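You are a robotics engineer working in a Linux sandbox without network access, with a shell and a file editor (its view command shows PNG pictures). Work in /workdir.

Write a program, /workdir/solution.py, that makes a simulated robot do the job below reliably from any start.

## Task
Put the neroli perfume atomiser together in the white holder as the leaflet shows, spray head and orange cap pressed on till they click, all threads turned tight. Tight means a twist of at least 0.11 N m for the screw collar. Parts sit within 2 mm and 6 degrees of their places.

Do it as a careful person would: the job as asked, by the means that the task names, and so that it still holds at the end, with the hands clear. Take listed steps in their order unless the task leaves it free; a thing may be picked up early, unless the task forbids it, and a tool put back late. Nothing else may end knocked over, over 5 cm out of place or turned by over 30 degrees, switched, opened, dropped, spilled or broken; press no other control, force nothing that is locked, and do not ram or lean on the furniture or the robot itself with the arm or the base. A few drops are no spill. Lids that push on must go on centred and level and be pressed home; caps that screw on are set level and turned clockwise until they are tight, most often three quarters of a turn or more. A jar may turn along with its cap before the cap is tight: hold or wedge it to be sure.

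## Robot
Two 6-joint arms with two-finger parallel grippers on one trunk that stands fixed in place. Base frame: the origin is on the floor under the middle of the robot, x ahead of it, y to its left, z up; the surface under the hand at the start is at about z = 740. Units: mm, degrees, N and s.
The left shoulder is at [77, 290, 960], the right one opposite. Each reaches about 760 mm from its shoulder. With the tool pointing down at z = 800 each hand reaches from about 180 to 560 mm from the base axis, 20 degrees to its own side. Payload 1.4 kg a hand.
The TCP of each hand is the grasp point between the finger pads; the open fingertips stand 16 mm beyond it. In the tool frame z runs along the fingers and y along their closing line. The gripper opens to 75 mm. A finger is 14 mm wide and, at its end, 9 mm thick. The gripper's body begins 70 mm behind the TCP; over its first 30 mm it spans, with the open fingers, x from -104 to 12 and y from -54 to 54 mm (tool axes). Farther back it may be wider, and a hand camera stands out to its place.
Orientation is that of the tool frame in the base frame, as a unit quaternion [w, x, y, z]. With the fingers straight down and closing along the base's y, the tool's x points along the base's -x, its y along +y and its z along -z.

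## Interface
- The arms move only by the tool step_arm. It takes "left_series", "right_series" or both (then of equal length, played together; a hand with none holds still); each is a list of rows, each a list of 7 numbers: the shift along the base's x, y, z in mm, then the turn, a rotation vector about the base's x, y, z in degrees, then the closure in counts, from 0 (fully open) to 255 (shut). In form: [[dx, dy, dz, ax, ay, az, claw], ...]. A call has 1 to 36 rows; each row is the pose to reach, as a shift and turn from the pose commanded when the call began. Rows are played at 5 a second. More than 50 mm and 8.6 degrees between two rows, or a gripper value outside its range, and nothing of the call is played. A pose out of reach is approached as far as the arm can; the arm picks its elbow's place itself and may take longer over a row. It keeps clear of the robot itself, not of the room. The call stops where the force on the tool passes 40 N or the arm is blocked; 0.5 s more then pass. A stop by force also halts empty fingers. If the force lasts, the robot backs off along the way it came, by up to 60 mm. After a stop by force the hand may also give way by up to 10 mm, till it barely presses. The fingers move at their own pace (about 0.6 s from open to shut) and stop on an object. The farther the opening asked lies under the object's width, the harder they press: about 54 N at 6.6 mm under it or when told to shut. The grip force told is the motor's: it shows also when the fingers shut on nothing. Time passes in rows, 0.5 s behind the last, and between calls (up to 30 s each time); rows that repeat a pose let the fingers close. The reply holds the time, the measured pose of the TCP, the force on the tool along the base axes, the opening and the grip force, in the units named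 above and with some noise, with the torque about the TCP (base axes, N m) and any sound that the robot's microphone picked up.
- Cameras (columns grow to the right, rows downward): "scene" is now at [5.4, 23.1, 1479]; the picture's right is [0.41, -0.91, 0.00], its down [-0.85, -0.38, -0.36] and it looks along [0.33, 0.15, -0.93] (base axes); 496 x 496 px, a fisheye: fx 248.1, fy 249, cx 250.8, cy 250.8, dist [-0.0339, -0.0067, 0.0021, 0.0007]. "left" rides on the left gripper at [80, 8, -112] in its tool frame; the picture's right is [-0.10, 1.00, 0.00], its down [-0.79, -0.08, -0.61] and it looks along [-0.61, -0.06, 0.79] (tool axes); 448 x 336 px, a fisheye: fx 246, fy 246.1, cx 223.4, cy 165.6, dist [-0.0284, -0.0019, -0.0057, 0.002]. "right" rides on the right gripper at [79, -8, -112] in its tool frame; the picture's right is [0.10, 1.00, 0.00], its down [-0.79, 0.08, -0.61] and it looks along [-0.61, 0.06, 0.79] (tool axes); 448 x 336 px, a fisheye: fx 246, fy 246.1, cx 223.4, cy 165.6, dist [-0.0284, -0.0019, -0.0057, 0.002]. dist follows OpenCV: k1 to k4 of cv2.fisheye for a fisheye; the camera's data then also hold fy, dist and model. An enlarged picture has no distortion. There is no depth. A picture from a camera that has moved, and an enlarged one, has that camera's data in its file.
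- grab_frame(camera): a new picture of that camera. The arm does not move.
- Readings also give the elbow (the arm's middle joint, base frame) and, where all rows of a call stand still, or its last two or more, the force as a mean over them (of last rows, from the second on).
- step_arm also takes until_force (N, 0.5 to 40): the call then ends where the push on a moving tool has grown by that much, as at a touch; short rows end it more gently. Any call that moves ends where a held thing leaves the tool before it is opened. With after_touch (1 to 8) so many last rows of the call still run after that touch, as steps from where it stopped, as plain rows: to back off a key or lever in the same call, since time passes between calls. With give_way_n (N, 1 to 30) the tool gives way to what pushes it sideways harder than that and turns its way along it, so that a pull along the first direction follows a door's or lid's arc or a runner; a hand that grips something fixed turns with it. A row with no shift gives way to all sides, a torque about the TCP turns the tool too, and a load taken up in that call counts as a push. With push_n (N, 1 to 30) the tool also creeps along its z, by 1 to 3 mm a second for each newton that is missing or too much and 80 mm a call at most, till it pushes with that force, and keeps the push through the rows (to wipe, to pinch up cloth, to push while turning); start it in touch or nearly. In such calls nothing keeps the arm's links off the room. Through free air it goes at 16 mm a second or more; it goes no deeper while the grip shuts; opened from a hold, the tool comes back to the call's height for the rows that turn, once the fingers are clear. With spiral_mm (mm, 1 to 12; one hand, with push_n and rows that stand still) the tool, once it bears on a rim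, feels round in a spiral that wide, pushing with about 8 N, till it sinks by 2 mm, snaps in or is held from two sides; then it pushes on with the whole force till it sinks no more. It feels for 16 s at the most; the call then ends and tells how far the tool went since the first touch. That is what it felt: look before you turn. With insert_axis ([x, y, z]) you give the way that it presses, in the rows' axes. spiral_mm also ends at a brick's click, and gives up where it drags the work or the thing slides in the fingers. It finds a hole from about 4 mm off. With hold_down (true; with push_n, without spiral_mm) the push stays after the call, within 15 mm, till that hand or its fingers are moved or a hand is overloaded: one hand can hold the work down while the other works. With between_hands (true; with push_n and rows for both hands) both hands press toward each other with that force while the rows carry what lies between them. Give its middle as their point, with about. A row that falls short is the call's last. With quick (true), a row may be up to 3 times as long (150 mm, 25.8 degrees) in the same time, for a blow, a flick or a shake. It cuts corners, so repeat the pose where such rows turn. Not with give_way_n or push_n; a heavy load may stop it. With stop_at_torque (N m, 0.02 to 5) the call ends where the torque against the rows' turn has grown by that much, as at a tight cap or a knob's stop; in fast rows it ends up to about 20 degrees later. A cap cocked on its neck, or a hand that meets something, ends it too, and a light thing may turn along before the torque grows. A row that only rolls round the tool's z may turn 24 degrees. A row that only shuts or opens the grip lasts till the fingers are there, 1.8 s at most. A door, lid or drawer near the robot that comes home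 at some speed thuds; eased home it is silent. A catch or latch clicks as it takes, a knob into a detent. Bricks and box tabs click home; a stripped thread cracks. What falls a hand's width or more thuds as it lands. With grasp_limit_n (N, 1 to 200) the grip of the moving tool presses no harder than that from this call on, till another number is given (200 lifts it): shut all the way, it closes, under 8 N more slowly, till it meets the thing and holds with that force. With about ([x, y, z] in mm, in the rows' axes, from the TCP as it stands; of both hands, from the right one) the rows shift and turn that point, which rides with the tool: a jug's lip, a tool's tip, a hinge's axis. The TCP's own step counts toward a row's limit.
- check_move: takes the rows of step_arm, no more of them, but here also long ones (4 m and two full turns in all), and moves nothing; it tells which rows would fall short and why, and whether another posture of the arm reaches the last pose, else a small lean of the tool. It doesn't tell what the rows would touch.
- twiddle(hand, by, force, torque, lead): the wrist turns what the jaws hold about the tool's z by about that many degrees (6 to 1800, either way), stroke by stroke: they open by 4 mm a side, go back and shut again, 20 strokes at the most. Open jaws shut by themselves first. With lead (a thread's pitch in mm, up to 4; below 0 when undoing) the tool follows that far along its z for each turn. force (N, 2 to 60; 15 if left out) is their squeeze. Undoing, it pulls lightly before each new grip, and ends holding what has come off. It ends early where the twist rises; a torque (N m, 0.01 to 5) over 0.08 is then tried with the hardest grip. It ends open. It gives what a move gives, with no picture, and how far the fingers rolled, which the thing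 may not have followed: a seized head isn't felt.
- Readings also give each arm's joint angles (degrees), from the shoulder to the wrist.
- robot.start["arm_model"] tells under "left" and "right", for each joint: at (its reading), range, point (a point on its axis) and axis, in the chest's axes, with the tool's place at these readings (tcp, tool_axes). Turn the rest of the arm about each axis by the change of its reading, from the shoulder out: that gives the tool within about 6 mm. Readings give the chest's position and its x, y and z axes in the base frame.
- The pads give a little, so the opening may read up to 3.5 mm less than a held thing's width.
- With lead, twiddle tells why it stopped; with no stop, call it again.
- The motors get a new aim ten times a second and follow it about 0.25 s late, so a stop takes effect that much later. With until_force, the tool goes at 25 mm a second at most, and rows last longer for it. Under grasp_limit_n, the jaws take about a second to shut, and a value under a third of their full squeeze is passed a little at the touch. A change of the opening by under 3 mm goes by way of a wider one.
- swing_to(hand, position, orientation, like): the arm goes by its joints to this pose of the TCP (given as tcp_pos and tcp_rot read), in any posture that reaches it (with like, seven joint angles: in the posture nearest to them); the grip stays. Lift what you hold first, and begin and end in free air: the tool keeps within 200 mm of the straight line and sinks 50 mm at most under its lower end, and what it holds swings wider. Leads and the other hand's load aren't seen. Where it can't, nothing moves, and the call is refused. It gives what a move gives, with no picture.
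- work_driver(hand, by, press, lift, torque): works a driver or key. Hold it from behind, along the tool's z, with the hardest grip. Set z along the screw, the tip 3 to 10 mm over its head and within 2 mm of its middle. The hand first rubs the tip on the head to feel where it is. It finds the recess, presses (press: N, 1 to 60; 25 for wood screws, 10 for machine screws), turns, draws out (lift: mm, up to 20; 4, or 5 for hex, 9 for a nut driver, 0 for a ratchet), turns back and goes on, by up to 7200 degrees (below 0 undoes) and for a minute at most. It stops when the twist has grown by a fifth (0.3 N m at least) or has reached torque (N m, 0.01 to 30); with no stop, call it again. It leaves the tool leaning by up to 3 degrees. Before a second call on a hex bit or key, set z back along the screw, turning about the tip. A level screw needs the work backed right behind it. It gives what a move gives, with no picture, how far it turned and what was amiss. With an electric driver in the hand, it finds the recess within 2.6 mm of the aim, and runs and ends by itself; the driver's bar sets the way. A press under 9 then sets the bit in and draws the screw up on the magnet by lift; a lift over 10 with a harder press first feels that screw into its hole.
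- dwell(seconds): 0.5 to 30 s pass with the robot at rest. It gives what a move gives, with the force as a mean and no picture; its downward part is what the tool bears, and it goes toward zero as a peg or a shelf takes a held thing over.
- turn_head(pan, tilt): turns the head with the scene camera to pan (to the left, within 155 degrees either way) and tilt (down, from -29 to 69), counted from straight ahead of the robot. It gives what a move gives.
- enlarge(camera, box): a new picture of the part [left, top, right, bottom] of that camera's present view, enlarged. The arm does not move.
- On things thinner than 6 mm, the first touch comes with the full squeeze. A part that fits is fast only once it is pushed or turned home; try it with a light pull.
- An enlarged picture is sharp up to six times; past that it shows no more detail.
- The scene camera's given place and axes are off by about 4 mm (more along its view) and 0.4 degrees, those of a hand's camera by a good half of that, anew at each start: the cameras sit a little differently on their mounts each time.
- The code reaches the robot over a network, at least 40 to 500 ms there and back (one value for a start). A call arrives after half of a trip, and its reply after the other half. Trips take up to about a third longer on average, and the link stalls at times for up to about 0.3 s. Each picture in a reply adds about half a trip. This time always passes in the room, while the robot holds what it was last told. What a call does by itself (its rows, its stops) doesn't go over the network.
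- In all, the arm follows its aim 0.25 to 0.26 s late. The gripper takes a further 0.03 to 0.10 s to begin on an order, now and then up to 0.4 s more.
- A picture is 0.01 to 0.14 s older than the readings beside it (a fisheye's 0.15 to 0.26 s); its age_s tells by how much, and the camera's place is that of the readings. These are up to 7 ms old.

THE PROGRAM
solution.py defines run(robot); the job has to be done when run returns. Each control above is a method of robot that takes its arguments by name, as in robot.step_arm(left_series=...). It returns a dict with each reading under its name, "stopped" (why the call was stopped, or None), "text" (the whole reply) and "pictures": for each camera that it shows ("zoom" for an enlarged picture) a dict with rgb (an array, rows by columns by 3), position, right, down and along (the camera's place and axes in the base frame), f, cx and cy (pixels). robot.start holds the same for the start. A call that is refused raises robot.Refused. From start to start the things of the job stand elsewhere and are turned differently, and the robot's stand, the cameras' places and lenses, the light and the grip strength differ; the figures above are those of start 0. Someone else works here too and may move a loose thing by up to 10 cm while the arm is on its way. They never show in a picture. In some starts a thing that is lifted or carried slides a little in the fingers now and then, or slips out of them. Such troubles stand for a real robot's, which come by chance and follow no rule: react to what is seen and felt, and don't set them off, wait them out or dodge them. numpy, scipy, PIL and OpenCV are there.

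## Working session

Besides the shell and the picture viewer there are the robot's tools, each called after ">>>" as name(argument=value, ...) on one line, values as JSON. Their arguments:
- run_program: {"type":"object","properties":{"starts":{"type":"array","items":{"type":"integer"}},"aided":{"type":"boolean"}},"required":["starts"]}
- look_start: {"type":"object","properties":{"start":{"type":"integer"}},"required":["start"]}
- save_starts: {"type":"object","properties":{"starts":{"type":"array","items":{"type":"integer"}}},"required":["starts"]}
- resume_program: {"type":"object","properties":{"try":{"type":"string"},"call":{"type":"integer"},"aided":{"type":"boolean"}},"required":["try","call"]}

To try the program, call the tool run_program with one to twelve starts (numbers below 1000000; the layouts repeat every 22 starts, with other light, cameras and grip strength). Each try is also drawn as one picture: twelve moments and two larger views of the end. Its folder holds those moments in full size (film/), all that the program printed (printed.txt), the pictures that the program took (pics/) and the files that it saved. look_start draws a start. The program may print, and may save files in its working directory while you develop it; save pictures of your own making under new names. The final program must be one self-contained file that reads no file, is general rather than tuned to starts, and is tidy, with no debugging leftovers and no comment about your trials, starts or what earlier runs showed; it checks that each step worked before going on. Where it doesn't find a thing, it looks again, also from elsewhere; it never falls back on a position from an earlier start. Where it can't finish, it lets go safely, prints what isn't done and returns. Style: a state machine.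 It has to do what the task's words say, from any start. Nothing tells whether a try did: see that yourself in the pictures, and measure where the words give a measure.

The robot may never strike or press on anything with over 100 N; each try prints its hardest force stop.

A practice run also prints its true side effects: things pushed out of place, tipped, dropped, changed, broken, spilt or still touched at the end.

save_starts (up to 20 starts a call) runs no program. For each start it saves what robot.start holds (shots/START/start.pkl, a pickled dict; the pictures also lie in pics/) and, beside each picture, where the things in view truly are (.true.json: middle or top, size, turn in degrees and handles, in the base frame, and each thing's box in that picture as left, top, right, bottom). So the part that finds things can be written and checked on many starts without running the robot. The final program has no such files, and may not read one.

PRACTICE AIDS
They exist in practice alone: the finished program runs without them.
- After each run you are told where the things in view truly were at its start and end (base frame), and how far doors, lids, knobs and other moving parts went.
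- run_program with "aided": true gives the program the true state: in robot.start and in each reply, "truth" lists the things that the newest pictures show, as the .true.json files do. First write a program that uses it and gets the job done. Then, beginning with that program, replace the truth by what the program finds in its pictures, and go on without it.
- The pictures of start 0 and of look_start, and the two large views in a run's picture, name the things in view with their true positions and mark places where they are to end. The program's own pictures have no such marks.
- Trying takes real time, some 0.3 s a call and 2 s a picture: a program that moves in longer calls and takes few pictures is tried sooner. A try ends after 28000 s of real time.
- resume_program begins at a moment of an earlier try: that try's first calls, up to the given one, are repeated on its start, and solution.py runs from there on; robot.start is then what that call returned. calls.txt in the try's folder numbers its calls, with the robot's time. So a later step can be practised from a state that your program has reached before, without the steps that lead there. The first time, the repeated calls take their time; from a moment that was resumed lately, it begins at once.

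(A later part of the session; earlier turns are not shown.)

```bash
cd /workdir; ls; ls runs | tail -20; wc -l src/*.py exp/*.py
```

```text
__pycache__
exp
pics
runs
shots
solution.py
src
start0
tools
004_start3
005_start3
006_start0
006_start1
006_start10
006_start2
006_start4
006_start5
006_start6
006_start7
006_start8
006_start9
007_start0
008_start18
009_start3
010_start3
011_start3
012_start3
013_start0
013_start6
   98 src/a_geom.py
  242 src/b_vision.py
   59 src/c_arm.py
  111 src/d_parts.py
  183 src/e_survey.py
  269 src/f_hand.py
  106 src/g_plan.py
  314 src/h_job.py
   49 exp/base.py
   77 exp/dev.py
   29 exp/e1.py
   18 exp/e2.py
   31 exp/e3.py
   15 exp/e4.py
   21 exp/r1.py
   21 exp/r2.py
 1643 total
```

```bash
cd /workdir; cat src/a_geom.py src/b_vision.py src/c_arm.py
```

```text
import collections
import functools
import itertools

import cv2
import numpy as np
from scipy.ndimage import maximum_filter, uniform_filter1d
from scipy.spatial import ConvexHull
from scipy.spatial.transform import Rotation

# ---------------------------------------------------------------- geometry

X, Y, Z = np.eye(3)
TABLE_Z = 740.0


def unit(v):
    v = np.asarray(v, float)
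    return v / np.linalg.norm(v, axis=-1, keepdims=True)


def turn(vector):
    """Rotation matrix of a rotation vector in degrees."""
    return Rotation.from_rotvec(np.radians(vector)).as_matrix()


def turn_vector(matrix):
    return np.degrees(Rotation.from_matrix(matrix[:3, :3]).as_rotvec())


def turn_between(a, b):
    """The shortest rotation that takes direction a to direction b."""
    a, b = unit(a), unit(b)
    axis = np.cross(a, b)
    size = np.linalg.norm(axis)
    return np.eye(3) if size < 1e-9 else turn(axis / size * np.degrees(np.arctan2(size, a @ b)))


def angle_between(a, b):
    return np.degrees(np.arccos(np.clip(unit(a) @ unit(b), -1, 1)))


def wrap(angle, period=360.0):
    return (angle + period / 2) % period - period / 2


def pose(place=(0, 0, 0), rotation=None):
    result = np.eye(4)
    result[:3, 3] = place
    if rotation is not None:
        result[:3, :3] = rotation[:3, :3]
    return result


def upright(place, yaw=0.0):
    return pose(place, turn(Z * yaw))


def heading(vector):
    return np.degrees(np.arctan2(vector[1], vector[0]))


def inverse(frame):
    return pose(-frame[:3, :3].T @ frame[:3, 3], frame[:3, :3].T)


def carry(frame, points):
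    return np.asarray(points, float) @ frame[:3, :3].T + frame[:3, 3]


def twist(six):
    """The pose made of a shift (mm) and a rotation vector (degrees)."""
    return pose(six[:3], turn(six[3:]))


def twist_of(frame):
    return np.r_[frame[:3, 3], turn_vector(frame)]


def about(point, rotation):
    point = np.asarray(point, float)
    return pose(point - rotation @ point, rotation)




def adjoint(frame):
    """Takes a small shift and turn, given in the axes that this frame is given in, to the frame's own axes."""
    back = frame[:3, :3].T
    return np.block([[back, back @ np.radians(np.cross(np.eye(3), frame[:3, 3])).T], [np.zeros((3, 3)), back]])


def raised(frame, height):
    return pose(Z * height) @ frame


def straightened(frame):
    return upright(frame[:3, 3], heading(frame[:3, 0]))
# ---------------------------------------------------------------- pictures and edge fitting

class Picture:
    """A picture with its camera. Points are given in the camera's frame."""

    def __init__(self, data):
        self.rgb = np.asarray(data["rgb"]).astype(np.float32)
        self.height, self.width = self.rgb.shape[:2]
        axes = np.array([data["right"], data["down"], data["along"]], float).T
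        self.pose = pose(data["position"], Rotation.from_matrix(axes).as_matrix())
        self.focal = np.array([data["f"], data.get("fy", data["f"])], float)
        self.centre = np.array([data["cx"], data["cy"]], float)
        self.dist = np.array(data["dist"], float) if data.get("model") == "fisheye" else None
        self.smooth = cv2.GaussianBlur(self.rgb, (0, 0), 0.8)
        self.level = cv2.GaussianBlur(self.rgb, (0, 0), 3.0) + 14.0
        self.fields = {}

    def field(self, blur):
        """Edge directions as doubled angles, with a length that saturates at clear edges."""
        if blur not in self.fields:
            gx, gy = (cv2.Sobel(self.smooth, -1, *order) / 8 / self.level for order in ((1, 0), (0, 1)))
            xx, yy, diagonal = contrast(gx) ** 2, contrast(gy) ** 2, contrast(gx + gy) ** 2
            doubled = np.dstack([xx - yy, diagonal - xx - yy]) / (xx + yy + 0.02 ** 2)[..., None]
            self.fields[blur] = cv2.GaussianBlur(doubled.astype(np.float32), (0, 0), blur)
        return self.fields[blur]

    def project(self, points):
        points = np.asarray(points, float)
        if self.dist is None:
            flat = points[..., :2] / np.maximum(points[..., 2:], 1e-3)
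        else:
            radius = np.maximum(np.linalg.norm(points[..., :2], axis=-1, keepdims=True), 1e-9)
            angle = np.arctan2(radius, points[..., 2:])
            flat = points[..., :2] / radius * angle * np.polyval(np.r_[self.dist[::-1], 1], angle ** 2)
        return flat * self.focal + self.centre

    def rays(self, pixels):
        """Directions through pixels of an enlarged (undistorted) picture."""
        flat = (np.asarray(pixels, float) - self.centre) / self.focal
        return unit(np.concatenate([flat, np.ones_like(flat[..., :1])], axis=-1))

    def holds(self, pixels, margin=3):
        return ((pixels >= margin) & (pixels <= np.array([self.width, self.height]) - 1 - margin)).all(axis=-1)

    def pixels_of(self, base_points):
        return self.project(carry(inverse(self.pose), base_points))

    def on_level(self, pixels, z):
        """Where the rays through these pixels meet the height z, in the base frame."""
        rays = self.rays(pixels) @ self.pose[:3, :3].T
        return self.pose[:3, 3] + rays * (z - self.pose[2, 3]) / rays[..., 2:]

    @staticmethod
    def sample(image, pixels):
        pixels = np.asarray(pixels, np.float32)
        return cv2.remap(image, pixels[..., 0], pixels[..., 1], cv2.INTER_LINEAR, borderMode=cv2.BORDER_REPLICATE)


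class Shape:
    """A rigid thing as straight edges, rings and round walls about its z axis, with solids that hide edges."""

    def __init__(self, lines=(), rings=(), walls=(), boxes=(), drums=(), hulls=()):
        self.lines = [(np.array(a, float), np.array(b, float)) for a, b in lines]
        self.rings, self.walls, self.drums = list(rings), list(walls), list(drums)
        self.hulls = list(hulls)
        for low, high in boxes:
            self.hulls.append(np.c_[np.r_[np.eye(3), -np.eye(3)], np.r_[-np.array(high), low]])

    def edges(self, eye, step):
        """Points, directions and edge numbers of all edges, seen from the eye."""
        lines = list(self.lines)
        reach = np.hypot(eye[0], eye[1])
        for low, high, radius in self.walls:
            if reach > radius:
                for side in (-1, 1):
                    angle = np.arctan2(eye[1], eye[0]) + side * np.arccos(radius / reach)
                    foot = radius * np.array([np.cos(angle), np.sin(angle), 0])
                    ends = (foot + low * Z, foot + high * Z)
                    lines.append(ends[::-side])
        points, directions = [], []
        for a, b in lines:
            count = max(2, int(np.linalg.norm(b - a) / step))
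            points.append(a + np.outer((np.arange(count) + 0.5) / count, b - a))
            directions.append(np.tile(unit(b - a), (count, 1)))
        for height, radius in self.rings:
            angle = np.linspace(0, 2 * np.pi, max(12, int(2 * np.pi * radius / step)), endpoint=False)
            points.append(np.c_[radius * np.cos(angle), radius * np.sin(angle), np.full_like(angle, height)])
            directions.append(np.c_[-np.sin(angle), np.cos(angle), 0 * angle])
        numbers = np.concatenate([np.full(len(p), k) for k, p in enumerate(points)])
        return np.concatenate(points), np.concatenate(directions), numbers

    def hides(self, eye, points, grow):
        """Which of the points lie behind this thing's solids, each grown by so many mm."""
        hidden = np.zeros(len(points), bool)
        way = points - eye + 1e-9
        for planes in self.hulls:
            speed = way @ planes[:, :3].T
            meet = (grow - planes[:, 3] - planes[:, :3] @ eye) / speed
            enter = np.where(speed < 0, meet, 0).max(axis=1)
            leave = np.where(speed > 0, meet, 1).min(axis=1)
            hidden |= np.maximum(enter, 0) < np.minimum(leave, 1)
        for low, high, radius in self.drums:
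            a = (way[:, :2] ** 2).sum(axis=1)
            b = way[:, :2] @ eye[:2]
            root = np.sqrt(np.maximum(b * b - a * (eye[:2] @ eye[:2] - (radius + grow) ** 2), 0))
            ends = (np.array([[low - grow], [high + grow]]) - eye[2]) / way[:, 2]
            enter = np.maximum((-b - root) / a, ends.min(axis=0))
            leave = np.minimum((-b + root) / a, ends.max(axis=0))
            hidden |= np.maximum(enter, 0) < np.minimum(leave, 1)
        return hidden


def rectangle(half_x, half_y, z):
    corners = [(half_x, half_y, z), (-half_x, half_y, z), (-half_x, -half_y, z), (half_x, -half_y, z)]
    return [(corners[k], corners[(k + 1) % 4]) for k in range(4)]


def posts(half_x, half_y, low, high):
    return [((x, y, low), (x, y, high)) for x in (-half_x, half_x) for y in (-half_y, half_y)]


def visible_edges(picture, shape, frame, blockers=(), spacing=3.0):
    """The shape's edge points that the picture shows, with their pixels, normals and edge numbers."""
    eye = inverse(frame)[:3, 3]
    points, directions, numbers = shape.edges(eye, spacing * np.linalg.norm(eye) / picture.focal[0])
    seen = carry(frame, points)
    pixels = picture.project(seen)
    along = picture.project(carry(frame, points + 0.05 * directions)) - pixels
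    keep = picture.holds(pixels) & (seen[:, 2] > 10) & ~shape.hides(eye, points, -0.06)
    for other, other_frame, grow in blockers:
        back = inverse(other_frame)
        keep &= ~other.hides(back[:3, 3], carry(back, seen), grow)
    normals = unit(np.c_[along[:, 1], -along[:, 0]] + 1e-12)
    return points[keep], pixels[keep], normals[keep], numbers[keep]


def contrast(change):
    """Size of a relative change of colour; a change of hue counts more than one of shade."""
    shade = change.mean(axis=-1)
    return np.sqrt(shade ** 2 + 3.0 * ((change - shade[..., None]) ** 2).sum(axis=-1))


def edge_profiles(picture, pixels, normals, numbers, reach):
    """Edge strength across each edge point, in steps of half a pixel, averaged along the edge."""
    offsets = np.arange(-2 * reach - 2, 2 * reach + 3) / 2
    grid = pixels[:, None] + normals[:, None] * offsets[None, :, None]
    colours = picture.sample(picture.smooth, grid)
    change = (colours[:, 2:] - colours[:, :-2]) / picture.sample(picture.level, grid)[:, 1:-1]
    runs = np.flatnonzero((np.diff(numbers) != 0) | (np.linalg.norm(np.diff(pixels, axis=0), axis=1) > 8)) + 1
    change = np.concatenate([uniform_filter1d(part, 3, axis=0, mode="nearest") for part in np.split(change, runs)])
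    return offsets[1:-1], contrast(change)


def match_edges(picture, pixels, normals, numbers, reach):
    """Offset of the likeliest edge from each point, and a weight for it."""
    offsets, strength = edge_profiles(picture, pixels, normals, numbers, reach)
    before, middle, after = strength[:, :-2], strength[:, 1:-1], strength[:, 2:]
    worth = np.where((middle >= before) & (middle > after), middle / (middle + 0.05), 0)
    best = (worth * np.exp(-(offsets[1:-1] / (reach + 1)) ** 2)).argmax(axis=1)
    row = np.arange(len(best))
    a, b, c = before[row, best], middle[row, best], after[row, best]
    fine = np.clip(0.5 * (c - a) / np.maximum(2 * b - a - c, 1e-6), -0.5, 0.5)
    weight = np.where(worth[row, best] > 0, b ** 2 / (b ** 2 + 0.025 ** 2), 0)
    return offsets[1:-1][best] + 0.5 * fine, weight


class Fit:
    """A shape's pose in a camera's frame, the share of its edges found there, and the pose's information."""

    def __init__(self, frame, support=0.0, count=0, information=None):
        self.frame, self.support, self.count, self.information = frame, support, count, information


def fit_shape(pictures, shape, frame, prior, blockers=(), reaches=(8, 5, 3, 2, 2)):
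    """Fit a shape to the edges in pictures from one place; prior(frame) gives residuals in sigmas."""
    nudges = [twist(step) for step in np.eye(6) * 1e-3]
    result = Fit(frame)
    for reach in reaches:
        sets = []
        for picture in pictures:
            points, pixels, normals, numbers = visible_edges(picture, shape, frame, blockers)
            if len(points) > 3:
                offsets, weight = match_edges(picture, pixels, normals, numbers, reach)
                sets.append((picture, points, pixels + normals * offsets[:, None], normals, weight))
        if not sets:
            return Fit(frame)
        found = np.concatenate([entry[4] for entry in sets])

        def misses(candidate):
            return np.concatenate([((picture.project(carry(candidate, points)) - targets) * normals).sum(axis=1)
                                   for picture, points, targets, normals, _ in sets])

        for _ in range(4):
            miss, pull = misses(frame), prior(frame)
            slope = np.array([misses(frame @ nudge) - miss for nudge in nudges]).T * 1e3
            pull_slope = np.array([prior(frame @ nudge) - pull for nudge in nudges]).T * 1e3
            weight = found / (1 + (miss / (0.3 * reach)) ** 2) ** 2 / max(1.0, found.sum() / 30)
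            information = slope.T @ (slope * weight[:, None])
            step = np.linalg.solve(information + pull_slope.T @ pull_slope + 1e-6 * np.eye(6),
                                   -slope.T @ (weight * miss) - pull_slope.T @ pull)
            frame = frame @ twist(step)
        support = float((found * (np.abs(misses(frame)) < 1.0)).mean())
        result = Fit(frame, support, len(found), information)
    return result


def near(frame, spread):
    """A prior that keeps a pose near this one, with a covariance in its own axes (mm and degrees)."""
    back, scale = inverse(frame), np.linalg.inv(np.linalg.cholesky(spread))
    return lambda candidate: scale @ twist_of(back @ candidate)


def variances(*sigmas):
    return np.diag(np.square(sigmas, dtype=float))


def search_shape(picture, shape, frames, window, blockers=(), count=4, blur=1.5):
    """Slide the shape, in each of these poses, across the picture by up to window mm; the best poses first."""
    found = []
    field = picture.field(blur)
    for frame in frames:
        points, pixels, normals, _ = visible_edges(picture, shape, frame, blockers, spacing=2.0)
        if len(points) < 8:
            continue
        middle = carry(frame, points.mean(axis=0))
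        span = int(window * picture.focal[0] / np.linalg.norm(middle)) + 1
        cells = np.round(pixels).astype(int)
        low, high = cells.min(axis=0), cells.max(axis=0) + 1
        template = np.zeros((*(high - low)[::-1], 2), np.float32)
        template[cells[:, 1] - low[1], cells[:, 0] - low[0]] = np.c_[
            normals[:, 0] ** 2 - normals[:, 1] ** 2, 2 * normals[:, 0] * normals[:, 1]]
        padded = cv2.copyMakeBorder(field, span, span, span, span, cv2.BORDER_CONSTANT)
        score = cv2.matchTemplate(padded[low[1]:high[1] + 2 * span, low[0]:high[0] + 2 * span], template, cv2.TM_CCORR)
        score /= len(points)
        peaks = np.argwhere(score == maximum_filter(score, 9))
        for row, column in peaks[np.argsort(-score[peaks[:, 0], peaks[:, 1]])[:count]]:
            ray = picture.rays(picture.project(middle) + (column - span, row - span))
            found.append((score[row, column], pose(ray * np.linalg.norm(middle) - middle) @ frame))
    found.sort(key=lambda entry: -entry[0])
    return [frame for _, frame in found[:count]]


# ---------------------------------------------------------------- the arm's geometry

SIDES = {"left": 1, "right": -1}
UPPER_ARM, FOREARM, WRIST_LINK, HAND_LENGTH, TCP_OFFSET = 264.0, 252.2, 74.0, 166.3, 44.0
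FOREARM_KINK = 13.76
FINGERS_DOWN = np.diag([-1.0, 1.0, -1.0])


def arm_base(side):
    return np.array([60.0, 300.0 * SIDES[side], 960.0])


def hand_axes(yaw, lean=0.0):
    """Fingers down with the camera on the near side, leaning away from it by lean degrees."""
    return turn(Z * yaw) @ turn(-Y * lean) @ FINGERS_DOWN


def posture(side, tool):
    """The arm's joints for a tool pose: their points and axes, and the room left to the nearest limit."""
    base = arm_base(side)
    x_axis, z_axis = tool[:3, 0], tool[:3, 2]
    wrist = tool[:3, 3] - HAND_LENGTH * z_axis - TCP_OFFSET * x_axis
    out = unit((wrist - base) * (1, 1, 0))
    across = np.cross(Z, out)
    link = unit(z_axis - (z_axis @ across) * across + 1e-9)
    shoulder, hinge = base + 20 * out, wrist - WRIST_LINK * link
    span = np.linalg.norm(hinge - shoulder)
    bend = np.arccos(np.clip((span ** 2 - UPPER_ARM ** 2 - FOREARM ** 2) / (2 * UPPER_ARM * FOREARM), -1, 1))
    upper = (np.arctan2((hinge - shoulder) @ out, (hinge - shoulder)[2])
             - np.arctan2(FOREARM * np.sin(bend), UPPER_ARM + FOREARM * np.cos(bend)))
    elbow = shoulder + UPPER_ARM * (np.sin(upper) * out + np.cos(upper) * Z)
    swivel = np.cross(across, link)
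    pitch = wrap(np.degrees(np.arctan2(link @ out, link[2]) - upper - bend) - FOREARM_KINK)
    sideways = np.degrees(np.arcsin(np.clip(z_axis @ across, -1, 1)))
    roll = np.degrees(np.arctan2(np.cross(swivel, x_axis) @ z_axis, swivel @ x_axis))
    room = min(UPPER_ARM + FOREARM - span, span - 120, 2 * (88 - abs(pitch)), 88 - abs(sideways), 112 - abs(roll))
    return (np.array([base, shoulder, elbow, hinge, wrist, wrist]),
            np.array([Z, across, across, across, swivel, z_axis]), room)


def joint_effects(side, tool):
    """Shift (mm) and turn (degrees) of the tool for one degree of each joint, as columns."""
    points, axes, _ = posture(side, tool)
    return np.r_[np.radians(np.cross(axes, tool[:3, 3] - points)).T, axes.T]




def with_joints_turned(side, tool, angles):
    points, axes, _ = posture(side, tool)
    for point, axis, angle in zip(points[::-1], axes[::-1], angles[::-1]):
        tool = about(point, turn(axis * angle)) @ tool
    return tool


def joint_turns(joints, start, end):
    """The turns of the joints, with these effects, that lead from one pose to another nearby."""
    change = np.r_[end[:3, 3] - start[:3, 3], turn_vector(end[:3, :3] @ start[:3, :3].T)]
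    return np.linalg.solve(joints.T @ joints + 0.01 * np.eye(6), joints.T @ change)
```

```bash
cd /workdir; cat src/d_parts.py src/e_survey.py
```

```text
# ---------------------------------------------------------------- the things, measured in mm

def hull_planes(points):
    return np.unique(ConvexHull(points).equations.round(6), axis=0)


def label_lines(half_width, y, low, high):
    corners = [(-half_width, y, low), (half_width, y, low), (half_width, y, high), (-half_width, y, high)]
    return [(corners[k], corners[(k + 1) % 4]) for k in range(4)]


class Thing:
    """A thing's shape, its origin's height over the table, and its half size and span of heights from there."""

    def __init__(self, name, shape, foot, half_size, span, period=None):
        self.name, self.shape, self.foot = name, shape, foot
        self.half_size, self.span, self.period = half_size, span, period

    def corners(self):
        x, y = self.half_size
        if self.period:
            outline = [(x, y), (-x, y), (-x, -y), (x, -y)]
        else:
            outline = [(x * np.cos(a), x * np.sin(a)) for a in np.radians(np.arange(0, 360, 30))]
        return np.array([(u, v, z) for z in self.span for u, v in outline])


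class Part(Thing):
    """A thing to be fitted.

    The fingertips grip it tip_height over its origin, with its axis pad_depth behind them. The other heights are
    those of its origin over the holder: where it first meets the work, under which it is caught, and where it sits.
    """

    def __init__(self, *thing, grip_width, tip_height, pad_depth, squeeze, entry, caught, seat):
        super().__init__(*thing)
        self.grip_width, self.tip_height, self.pad_depth, self.squeeze = grip_width, tip_height, pad_depth, squeeze
        self.entry, self.caught, self.seat = entry, caught, seat


HOLDER = Thing("white holder", Shape(
    lines=rectangle(42, 34.1, 0) + rectangle(24.5, 17.4, 0) + posts(42, 34.1, -27.4, 0) + rectangle(42, 34.1, -27.4),
    boxes=[((-42, -34.1, -27.4), (42, 34.1, 0)), ((-64, -11, -27.4), (64, 11, -23.4))]), 27.4, (42, 34), (-27.4, 0), 180)
STAND = Thing("pump stand", Shape(
    lines=rectangle(32, 16, 82) + rectangle(32, 16, 72) + rectangle(32, 32, 4),
    boxes=[((-32, -16, 72), (32, 16, 82)), ((-30, -15, 0), (-24, 15, 82)), ((24, -15, 0), (30, 15, 82))]),
    0, (32, 32), (0, 82), 180)
FLASK = Part("flask", Shape(
    lines=(rectangle(22, 15, 64.4) + posts(21.7, 14.7, 2, 63) + rectangle(22, 15, 0.3)
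           + label_lines(15.5, -15.1, 26.7, 52) + label_lines(15.5, 15.1, 26.7, 52)),
    rings=[(81, 8.6), (81, 6.7)], walls=[(65, 81, 8.6)],
    boxes=[((-21.7, -14.7, 0), (21.7, 14.7, 64.4))], drums=[(64, 81, 8.6)]), 0, (22, 15), (0, 81), 180,
    grip_width=44, tip_height=33, pad_depth=14, squeeze=35, entry=0, caught=-17, seat=-20)
PUMP = Part("pump", Shape(
    rings=[(0.6, 8), (12.4, 5.85), (18.5, 1.75), (-69, 1.2)],
    walls=[(1.5, 12, 6.05), (13, 18.3, 1.95), (-14, -1, 4.7), (-68, -23, 1.2)],
    drums=[(0.5, 0.6, 8), (0, 12.4, 5.85), (0, 18.5, 1.75), (-15, 0, 4.7), (-69, 0, 1.2)]), 82, (8, 8), (-69, 19),
    grip_width=12, tip_height=4.5, pad_depth=4.5, squeeze=30, entry=130, caught=64, seat=61)
COLLAR = Part("collar", Shape(
    rings=[(0, 14.2), (1.5, 14.2), (15.4, 11.6), (15.4, 6.6)], walls=[(2, 15.4, 11.6)],
    drums=[(0, 1.5, 14.2), (0, 15.4, 11.6)]), 0, (14, 14), (0, 15.4),
    grip_width=23, tip_height=4.5, pad_depth=5, squeeze=26, entry=80, caught=61, seat=51)
HEAD = Part("spray head", Shape(
    rings=[(0, 7.1), (13.6, 6.85)], walls=[(0, 13, 7.1)], drums=[(0, 13.6, 6.85), (0, 13, 7.1)]), 0, (7, 7), (0, 14),
    grip_width=14, tip_height=4, pad_depth=5, squeeze=40, entry=80, caught=83, seat=74.5)
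CAP = Part("orange cap", Shape(
    rings=[(0, 15.05), (42.9, 14.7)], walls=[(0, 42, 15.05)], drums=[(0, 42.9, 14.7), (0, 42, 15.05)]), 0, (15, 15), (0, 43.2),
    grip_width=30, tip_height=18, pad_depth=12, squeeze=40, entry=89, caught=60, seat=52.5)
PARTS = [FLASK, PUMP, COLLAR, HEAD, CAP]

# A finger in the tool frame, by levels: z, its far edge's x, its thickness. Its near edge runs straight.
FINGER_LEVELS = [(16.0, -7.7, 3.2), (-11.4, -32.4, 8.0), (-33.1, -52.0, 17.1), (-62.0, -100.0, 28.0)]
FINGER_NEAR_X, FINGER_TIP_Z = 5.7, 16.0


def finger_solid(sign):
    corners = [[(x, sign * y, z) for x in (far, FINGER_NEAR_X) for y in (0.4, thick)] for z, far, thick in FINGER_LEVELS]
    return Shape(hulls=[hull_planes(a + b) for a, b in zip(corners, corners[1:])])


FINGER_SOLIDS = {sign: finger_solid(sign) for sign in (-1, 1)}
PALM = Shape(boxes=[((-104, -54, -100), (12, 54, -62))])


def finger_outline(width):
    """The outline of the open fingers as the hand's camera sees it."""
    lines = []
    for sign in (-1, 1):
        def at(x, out, z):
            return x, sign * (width / 2 + out), z
        lines += [(at(5.67, 3.46, 14.48), at(5.67, 8.05, -11.43)), (at(5.67, 8.05, -11.43), at(5.67, 17.12, -33.14)),
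                  (at(5.67, 1.00, 15.98), at(5.67, 2.85, 15.98)), (at(4.65, 0.48, 15.98), at(-7.74, 0.48, 15.98)),
                  (at(-9.59, 0.48, 13.93), at(-44.61, 2.51, -24.98))]
    return Shape(lines=lines)


@functools.lru_cache(maxsize=None)
def hand_points(width):
    """Points on the outside of the fingers, the palm and the camera, in the tool frame."""
    points = []
    heights, far_edges, thicknesses = np.array(FINGER_LEVELS[::-1]).T
    for z in np.r_[16, 9, 1, -7, -16, -26, -38, -50, -62]:
        far, thick = np.interp(z, heights, far_edges), max(np.interp(z, heights, thicknesses), 5)
        for x in np.linspace(far, FINGER_NEAR_X, int((FINGER_NEAR_X - far) / 14) + 2):
            points += [(x, sign * (width / 2 + out), z) for sign in (-1, 1) for out in (0, thick)]
    points += [(x, y, z) for x in np.linspace(-104, 12, 8) for y in np.linspace(-54, 54, 8) for z in (-68, -98)]
    points += [(x, 0, -118) for x in (20, 35, 50, 65)]
    points += [(x, y, z) for x, z in ((70, -120), (88, -106), (102, -124)) for y in (-20, -7, 7, 20)]
    return np.array(points, float)


# ---------------------------------------------------------------- finding things on the table

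CELL = 2.0
GRID = np.dstack(np.meshgrid(np.arange(140, 900, CELL), np.arange(-820, 820, CELL), indexing="ij"))


def cell_of(points):
    cells = np.round((np.asarray(points)[..., :2] - GRID[0, 0]) / CELL).astype(int)
    return np.clip(cells, 0, np.array(GRID.shape[:2]) - 1)


def disc(radius):
    size = 2 * int(round(radius)) + 1
    return cv2.getStructuringElement(cv2.MORPH_ELLIPSE, (size, size))


def colour_classes(picture):
    """Masks of the colours that matter, judged against the wood of the table in the same picture."""
    logs = np.log(picture.smooth + 4)
    red, yellow, light = logs[..., 0] - logs[..., 1], logs[..., 1] - logs[..., 2], logs.mean(axis=2)
    woody = (red + yellow > 0.2) & (red < 0.3) & (yellow < 0.5)
    if woody.mean() < 0.02:
        woody = np.ones_like(woody)
    red, yellow = red - np.median(red[woody]), yellow - np.median(yellow[woody])
    wood = (red + yellow > -0.28) & (red < 0.1) & (yellow < 0.2) & (light > np.median(light[woody]) - 0.9)
    weight = wood.astype(np.float32) + 1e-3
    light = light - cv2.blur(light * weight, (151, 151)) / cv2.blur(weight, (151, 151))
    neutral = (red + yellow < -0.3) & (red > -0.3)
    return {"wood": wood & (light > -0.75),
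            HOLDER: neutral & (light > -0.1),
            PUMP: neutral & (light > -0.15),
            STAND: neutral & (light < -0.25),
            FLASK: (red > 0.08) & (red < 0.42) & (yellow > -0.25) & (yellow < 0.15) & (light > -1.0),
            COLLAR: (yellow > 0.2) & (yellow > 1.6 * red),
            HEAD: (light < -0.8) & (red < 0.15),
            CAP: (red > 0.27) & (yellow > 0.08) & (yellow < 0.6)}


def silhouette(picture, points):
    """The mask that these base-frame points enclose in the picture."""
    mask = np.zeros((picture.height, picture.width), np.uint8)
    pixels = np.clip(picture.pixels_of(points), -4000, 4000)
    return cv2.fillConvexPoly(mask, cv2.convexHull(pixels.round().astype(np.int32)), 1)


class Survey:
    """Wide pictures of the table, laid onto a grid of it."""

    # For each thing: the height of its colour's middle, the radius it fills, and the ring around that is free of it.
    BLOBS = {HOLDER: (27, 34, 60, 76), FLASK: (42, 18, 42, 56), PUMP: (90, 5, 12, 17),
             COLLAR: (9, 12, 22, 30), HEAD: (7, 6, 13, 19), CAP: (22, 14, 32, 42)}

    def __init__(self, pictures):
        self.pictures = pictures
        self.classes = [colour_classes(picture) for picture in pictures]
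        self.laid = {}

    def lay(self, masks, z):
        """Mean of the pictures' masks on the level z, and where any picture shows that level."""
        total, seen = np.zeros((2, *GRID.shape[:2]), np.float32)
        for picture, mask in zip(self.pictures, masks):
            corners = GRID[[0, -1, -1, 0], [0, 0, -1, -1]].mean(axis=0) + 100 * np.array([(0, 0), (1, 0), (1, 1), (0, 1)])
            rays = carry(inverse(picture.pose), np.c_[corners, np.full(4, z)])
            lens = np.array([[picture.focal[0], 0, picture.centre[0]], [0, picture.focal[1], picture.centre[1]], Z])
            warp = lens @ np.linalg.lstsq(np.c_[((corners - GRID[0, 0]) / CELL)[:, ::-1], np.ones(4)], rays, rcond=None)[0].T
            both = cv2.warpPerspective(np.dstack([mask, np.ones_like(mask)]).astype(np.float32), warp, GRID.shape[1::-1],
                                       flags=cv2.INTER_LINEAR | cv2.WARP_INVERSE_MAP)
            total, seen = total + both[..., 0], seen + both[..., 1]
        return total / np.maximum(seen, 1e-3), seen > 0.5

    def share(self, colour, z, inner, outer):
        """How much of the ring between two radii around each cell has this colour."""
        ring = disc(outer / CELL).astype(np.float32)
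        if inner:
            hole = disc(inner / CELL)
            ring -= np.pad(hole, (len(ring) - len(hole)) // 2)
        if (colour, z) not in self.laid:
            self.laid[colour, z] = self.lay([masks[colour] for masks in self.classes], z)[0]
        return cv2.filter2D(self.laid[colour, z], -1, ring / ring.sum())

    def candidates(self, thing, around=None, count=4):
        """Places where the colours suit the thing, the likeliest first."""
        height, radius, inner, outer = self.BLOBS[thing]
        z = TABLE_Z + height
        score = self.share(thing, z, 0, radius) * np.clip(1 - 1.7 * self.share(thing, z, inner, outer), 0, 1)
        if thing is PUMP:
            score *= np.clip(2 * self.share(STAND, z, inner, outer), 0, 1)
        score *= np.clip(5 * self.share("wood", z, inner, 80 if thing is PUMP else outer + 15), 0, 1)
        score *= np.min([np.linalg.norm(GRID - arm_base(side)[:2], axis=2) for side in SIDES], axis=0) < 790
        if around is not None:
            score *= np.clip((600 - np.linalg.norm(GRID - around[:2], axis=2)) / 250, 0, 1)
        score = cv2.GaussianBlur(score, (0, 0), max(radius / 4 / CELL, 0.7))
        peaks = np.argwhere((score == maximum_filter(score, int(2 * inner / CELL))) & (score > 0.08))
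        peaks = peaks[np.argsort(-score[peaks[:, 0], peaks[:, 1]])[:count]]
        return [np.r_[GRID[row, column], z] for row, column in peaks]

    def heights(self, known):
        """A map of how high things may stand: the known ones by their shapes, others by what hides the wood."""
        masks = []
        for picture, classes in zip(self.pictures, self.classes):
            mask = (~classes["wood"]).astype(np.uint8)
            for points in (carry(place, block) for thing, place in known.items() for block in blocks_of(thing)):
                mask[cv2.dilate(silhouette(picture, points), disc(4)) > 0] = 0
            masks.append(cv2.morphologyEx(cv2.morphologyEx(mask, cv2.MORPH_CLOSE, disc(2)), cv2.MORPH_OPEN, disc(3)))
        heights = np.full(GRID.shape[:2], TABLE_Z, np.float32)
        standing = np.ones(GRID.shape[:2], bool)
        for z in TABLE_Z + np.arange(0, 115, 6):
            standing &= self.lay(masks, z)[0] > 0.5
            heights[standing] = z + 6
        heights[standing] = TABLE_Z + 300
        wood = cv2.morphologyEx((self.share("wood", TABLE_Z, 0, 20) > 0.9).astype(np.uint8), cv2.MORPH_OPEN, disc(8))
        table = cv2.fillConvexPoly(np.zeros_like(wood), cv2.convexHull(cv2.findNonZero(wood)), 1)
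        heights[(table == 0) & (np.linalg.norm(GRID, axis=2) < 550)] = TABLE_Z
        return heights


def blocks_of(thing):
    """Convex blocks that hold the thing, as their corners."""
    def block(x, y, low, high):
        return np.array([(u, v, z) for u in (-x, x) for v in (-y, y) for z in (low, high)])
    extra = {HOLDER: [block(64, 11, -27.4, -21)], STAND: [block(32, 32, 0, 5), block(32, 16, 0, 82)]}
    return extra.get(thing, []) + ([] if thing is STAND else [thing.corners()])


def locate(picture, thing, middle, known, window=12.0):
    """Fit the thing, standing on the table near the blob's middle; its base-frame pose and how sure that is."""
    to_camera = inverse(picture.pose)
    blockers = [(other.shape, to_camera @ place, 1.0) for other, place in known.items() if other is not thing]
    foot = np.r_[middle[:2], TABLE_Z + thing.foot]
    frames = [to_camera @ upright(foot, yaw) for yaw in (np.arange(0, thing.period, 5) if thing.period else [0])]
    prior = near(to_camera @ upright(foot), variances(30, 30, 3, 0.4, 0.4, 1e4))
    colours = colour_classes(picture)[thing]
    best = (None, 0.0)
    for frame in search_shape(picture, thing.shape, frames, window, blockers, count=6):
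        fit = fit_shape([picture], thing.shape, frame, prior, blockers, (4, 3, 2))
        place = picture.pose @ fit.frame
        outline = silhouette(picture, carry(place, thing.corners())) > 0
        nearby = silhouette(picture, carry(place, 1.0 * thing.corners() + 8 * np.sign(thing.corners() - thing.corners().mean(axis=0)))) > 0
        inside = (colours & outline).sum() / max((colours & nearby).sum(), 0.15 * outline.sum(), 1)
        worth = fit.support * (1.0 if thing in (PUMP, STAND, HOLDER) else inside)
        if worth > best[1]:
            ray = unit(place[:3, 3] - picture.pose[:3, 3])
            best = (upright(place[:3, 3] + ray * (foot[2] - place[2, 3]) / ray[2], heading(place[:3, 0])), worth)
    return best




class Lookout:
    """The camera in the robot's head."""

    def __init__(self, robot):
        self.robot, self.lens = robot, Picture(robot.start["pictures"]["scene"])

    def face(self, point):
        tilt = np.degrees(np.arctan2(1485 - point[2], np.hypot(*point[:2]) - 25))
        self.robot.turn_head(pan=float(heading(point)), tilt=float(min(tilt, 68)))

    def picture(self, offset, half):
        middle = np.clip(self.lens.centre + offset, half, self.lens.width - half)
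        box = [int(value) for value in (*(middle - half), *(middle + half))]
        picture = Picture(self.robot.enlarge(camera="scene", box=box)["pictures"]["zoom"])
        self.lens.pose = picture.pose
        return picture

    def close_up(self, point):
        return self.picture(self.lens.pixels_of(point) - self.lens.centre, 42)

    def find_holder(self):
        pictures = []
        for pan in (-40, 40, 0):
            self.robot.turn_head(pan=pan, tilt=56)
            pictures.append(self.picture(0, 85))
        best = (None, 0.55)
        for middle in Survey(pictures).candidates(HOLDER, count=6):
            self.face(middle)
            best = max(best, locate(self.picture(0, 42), HOLDER, middle, {}, 16), key=lambda found: found[1])
            if best[1] > 0.72:
                break
        return best[0]

    def overview(self):
        return Survey([self.picture(np.array([right, down]), 62) for right in (-58, 58) for down in (-58, 58)])
```

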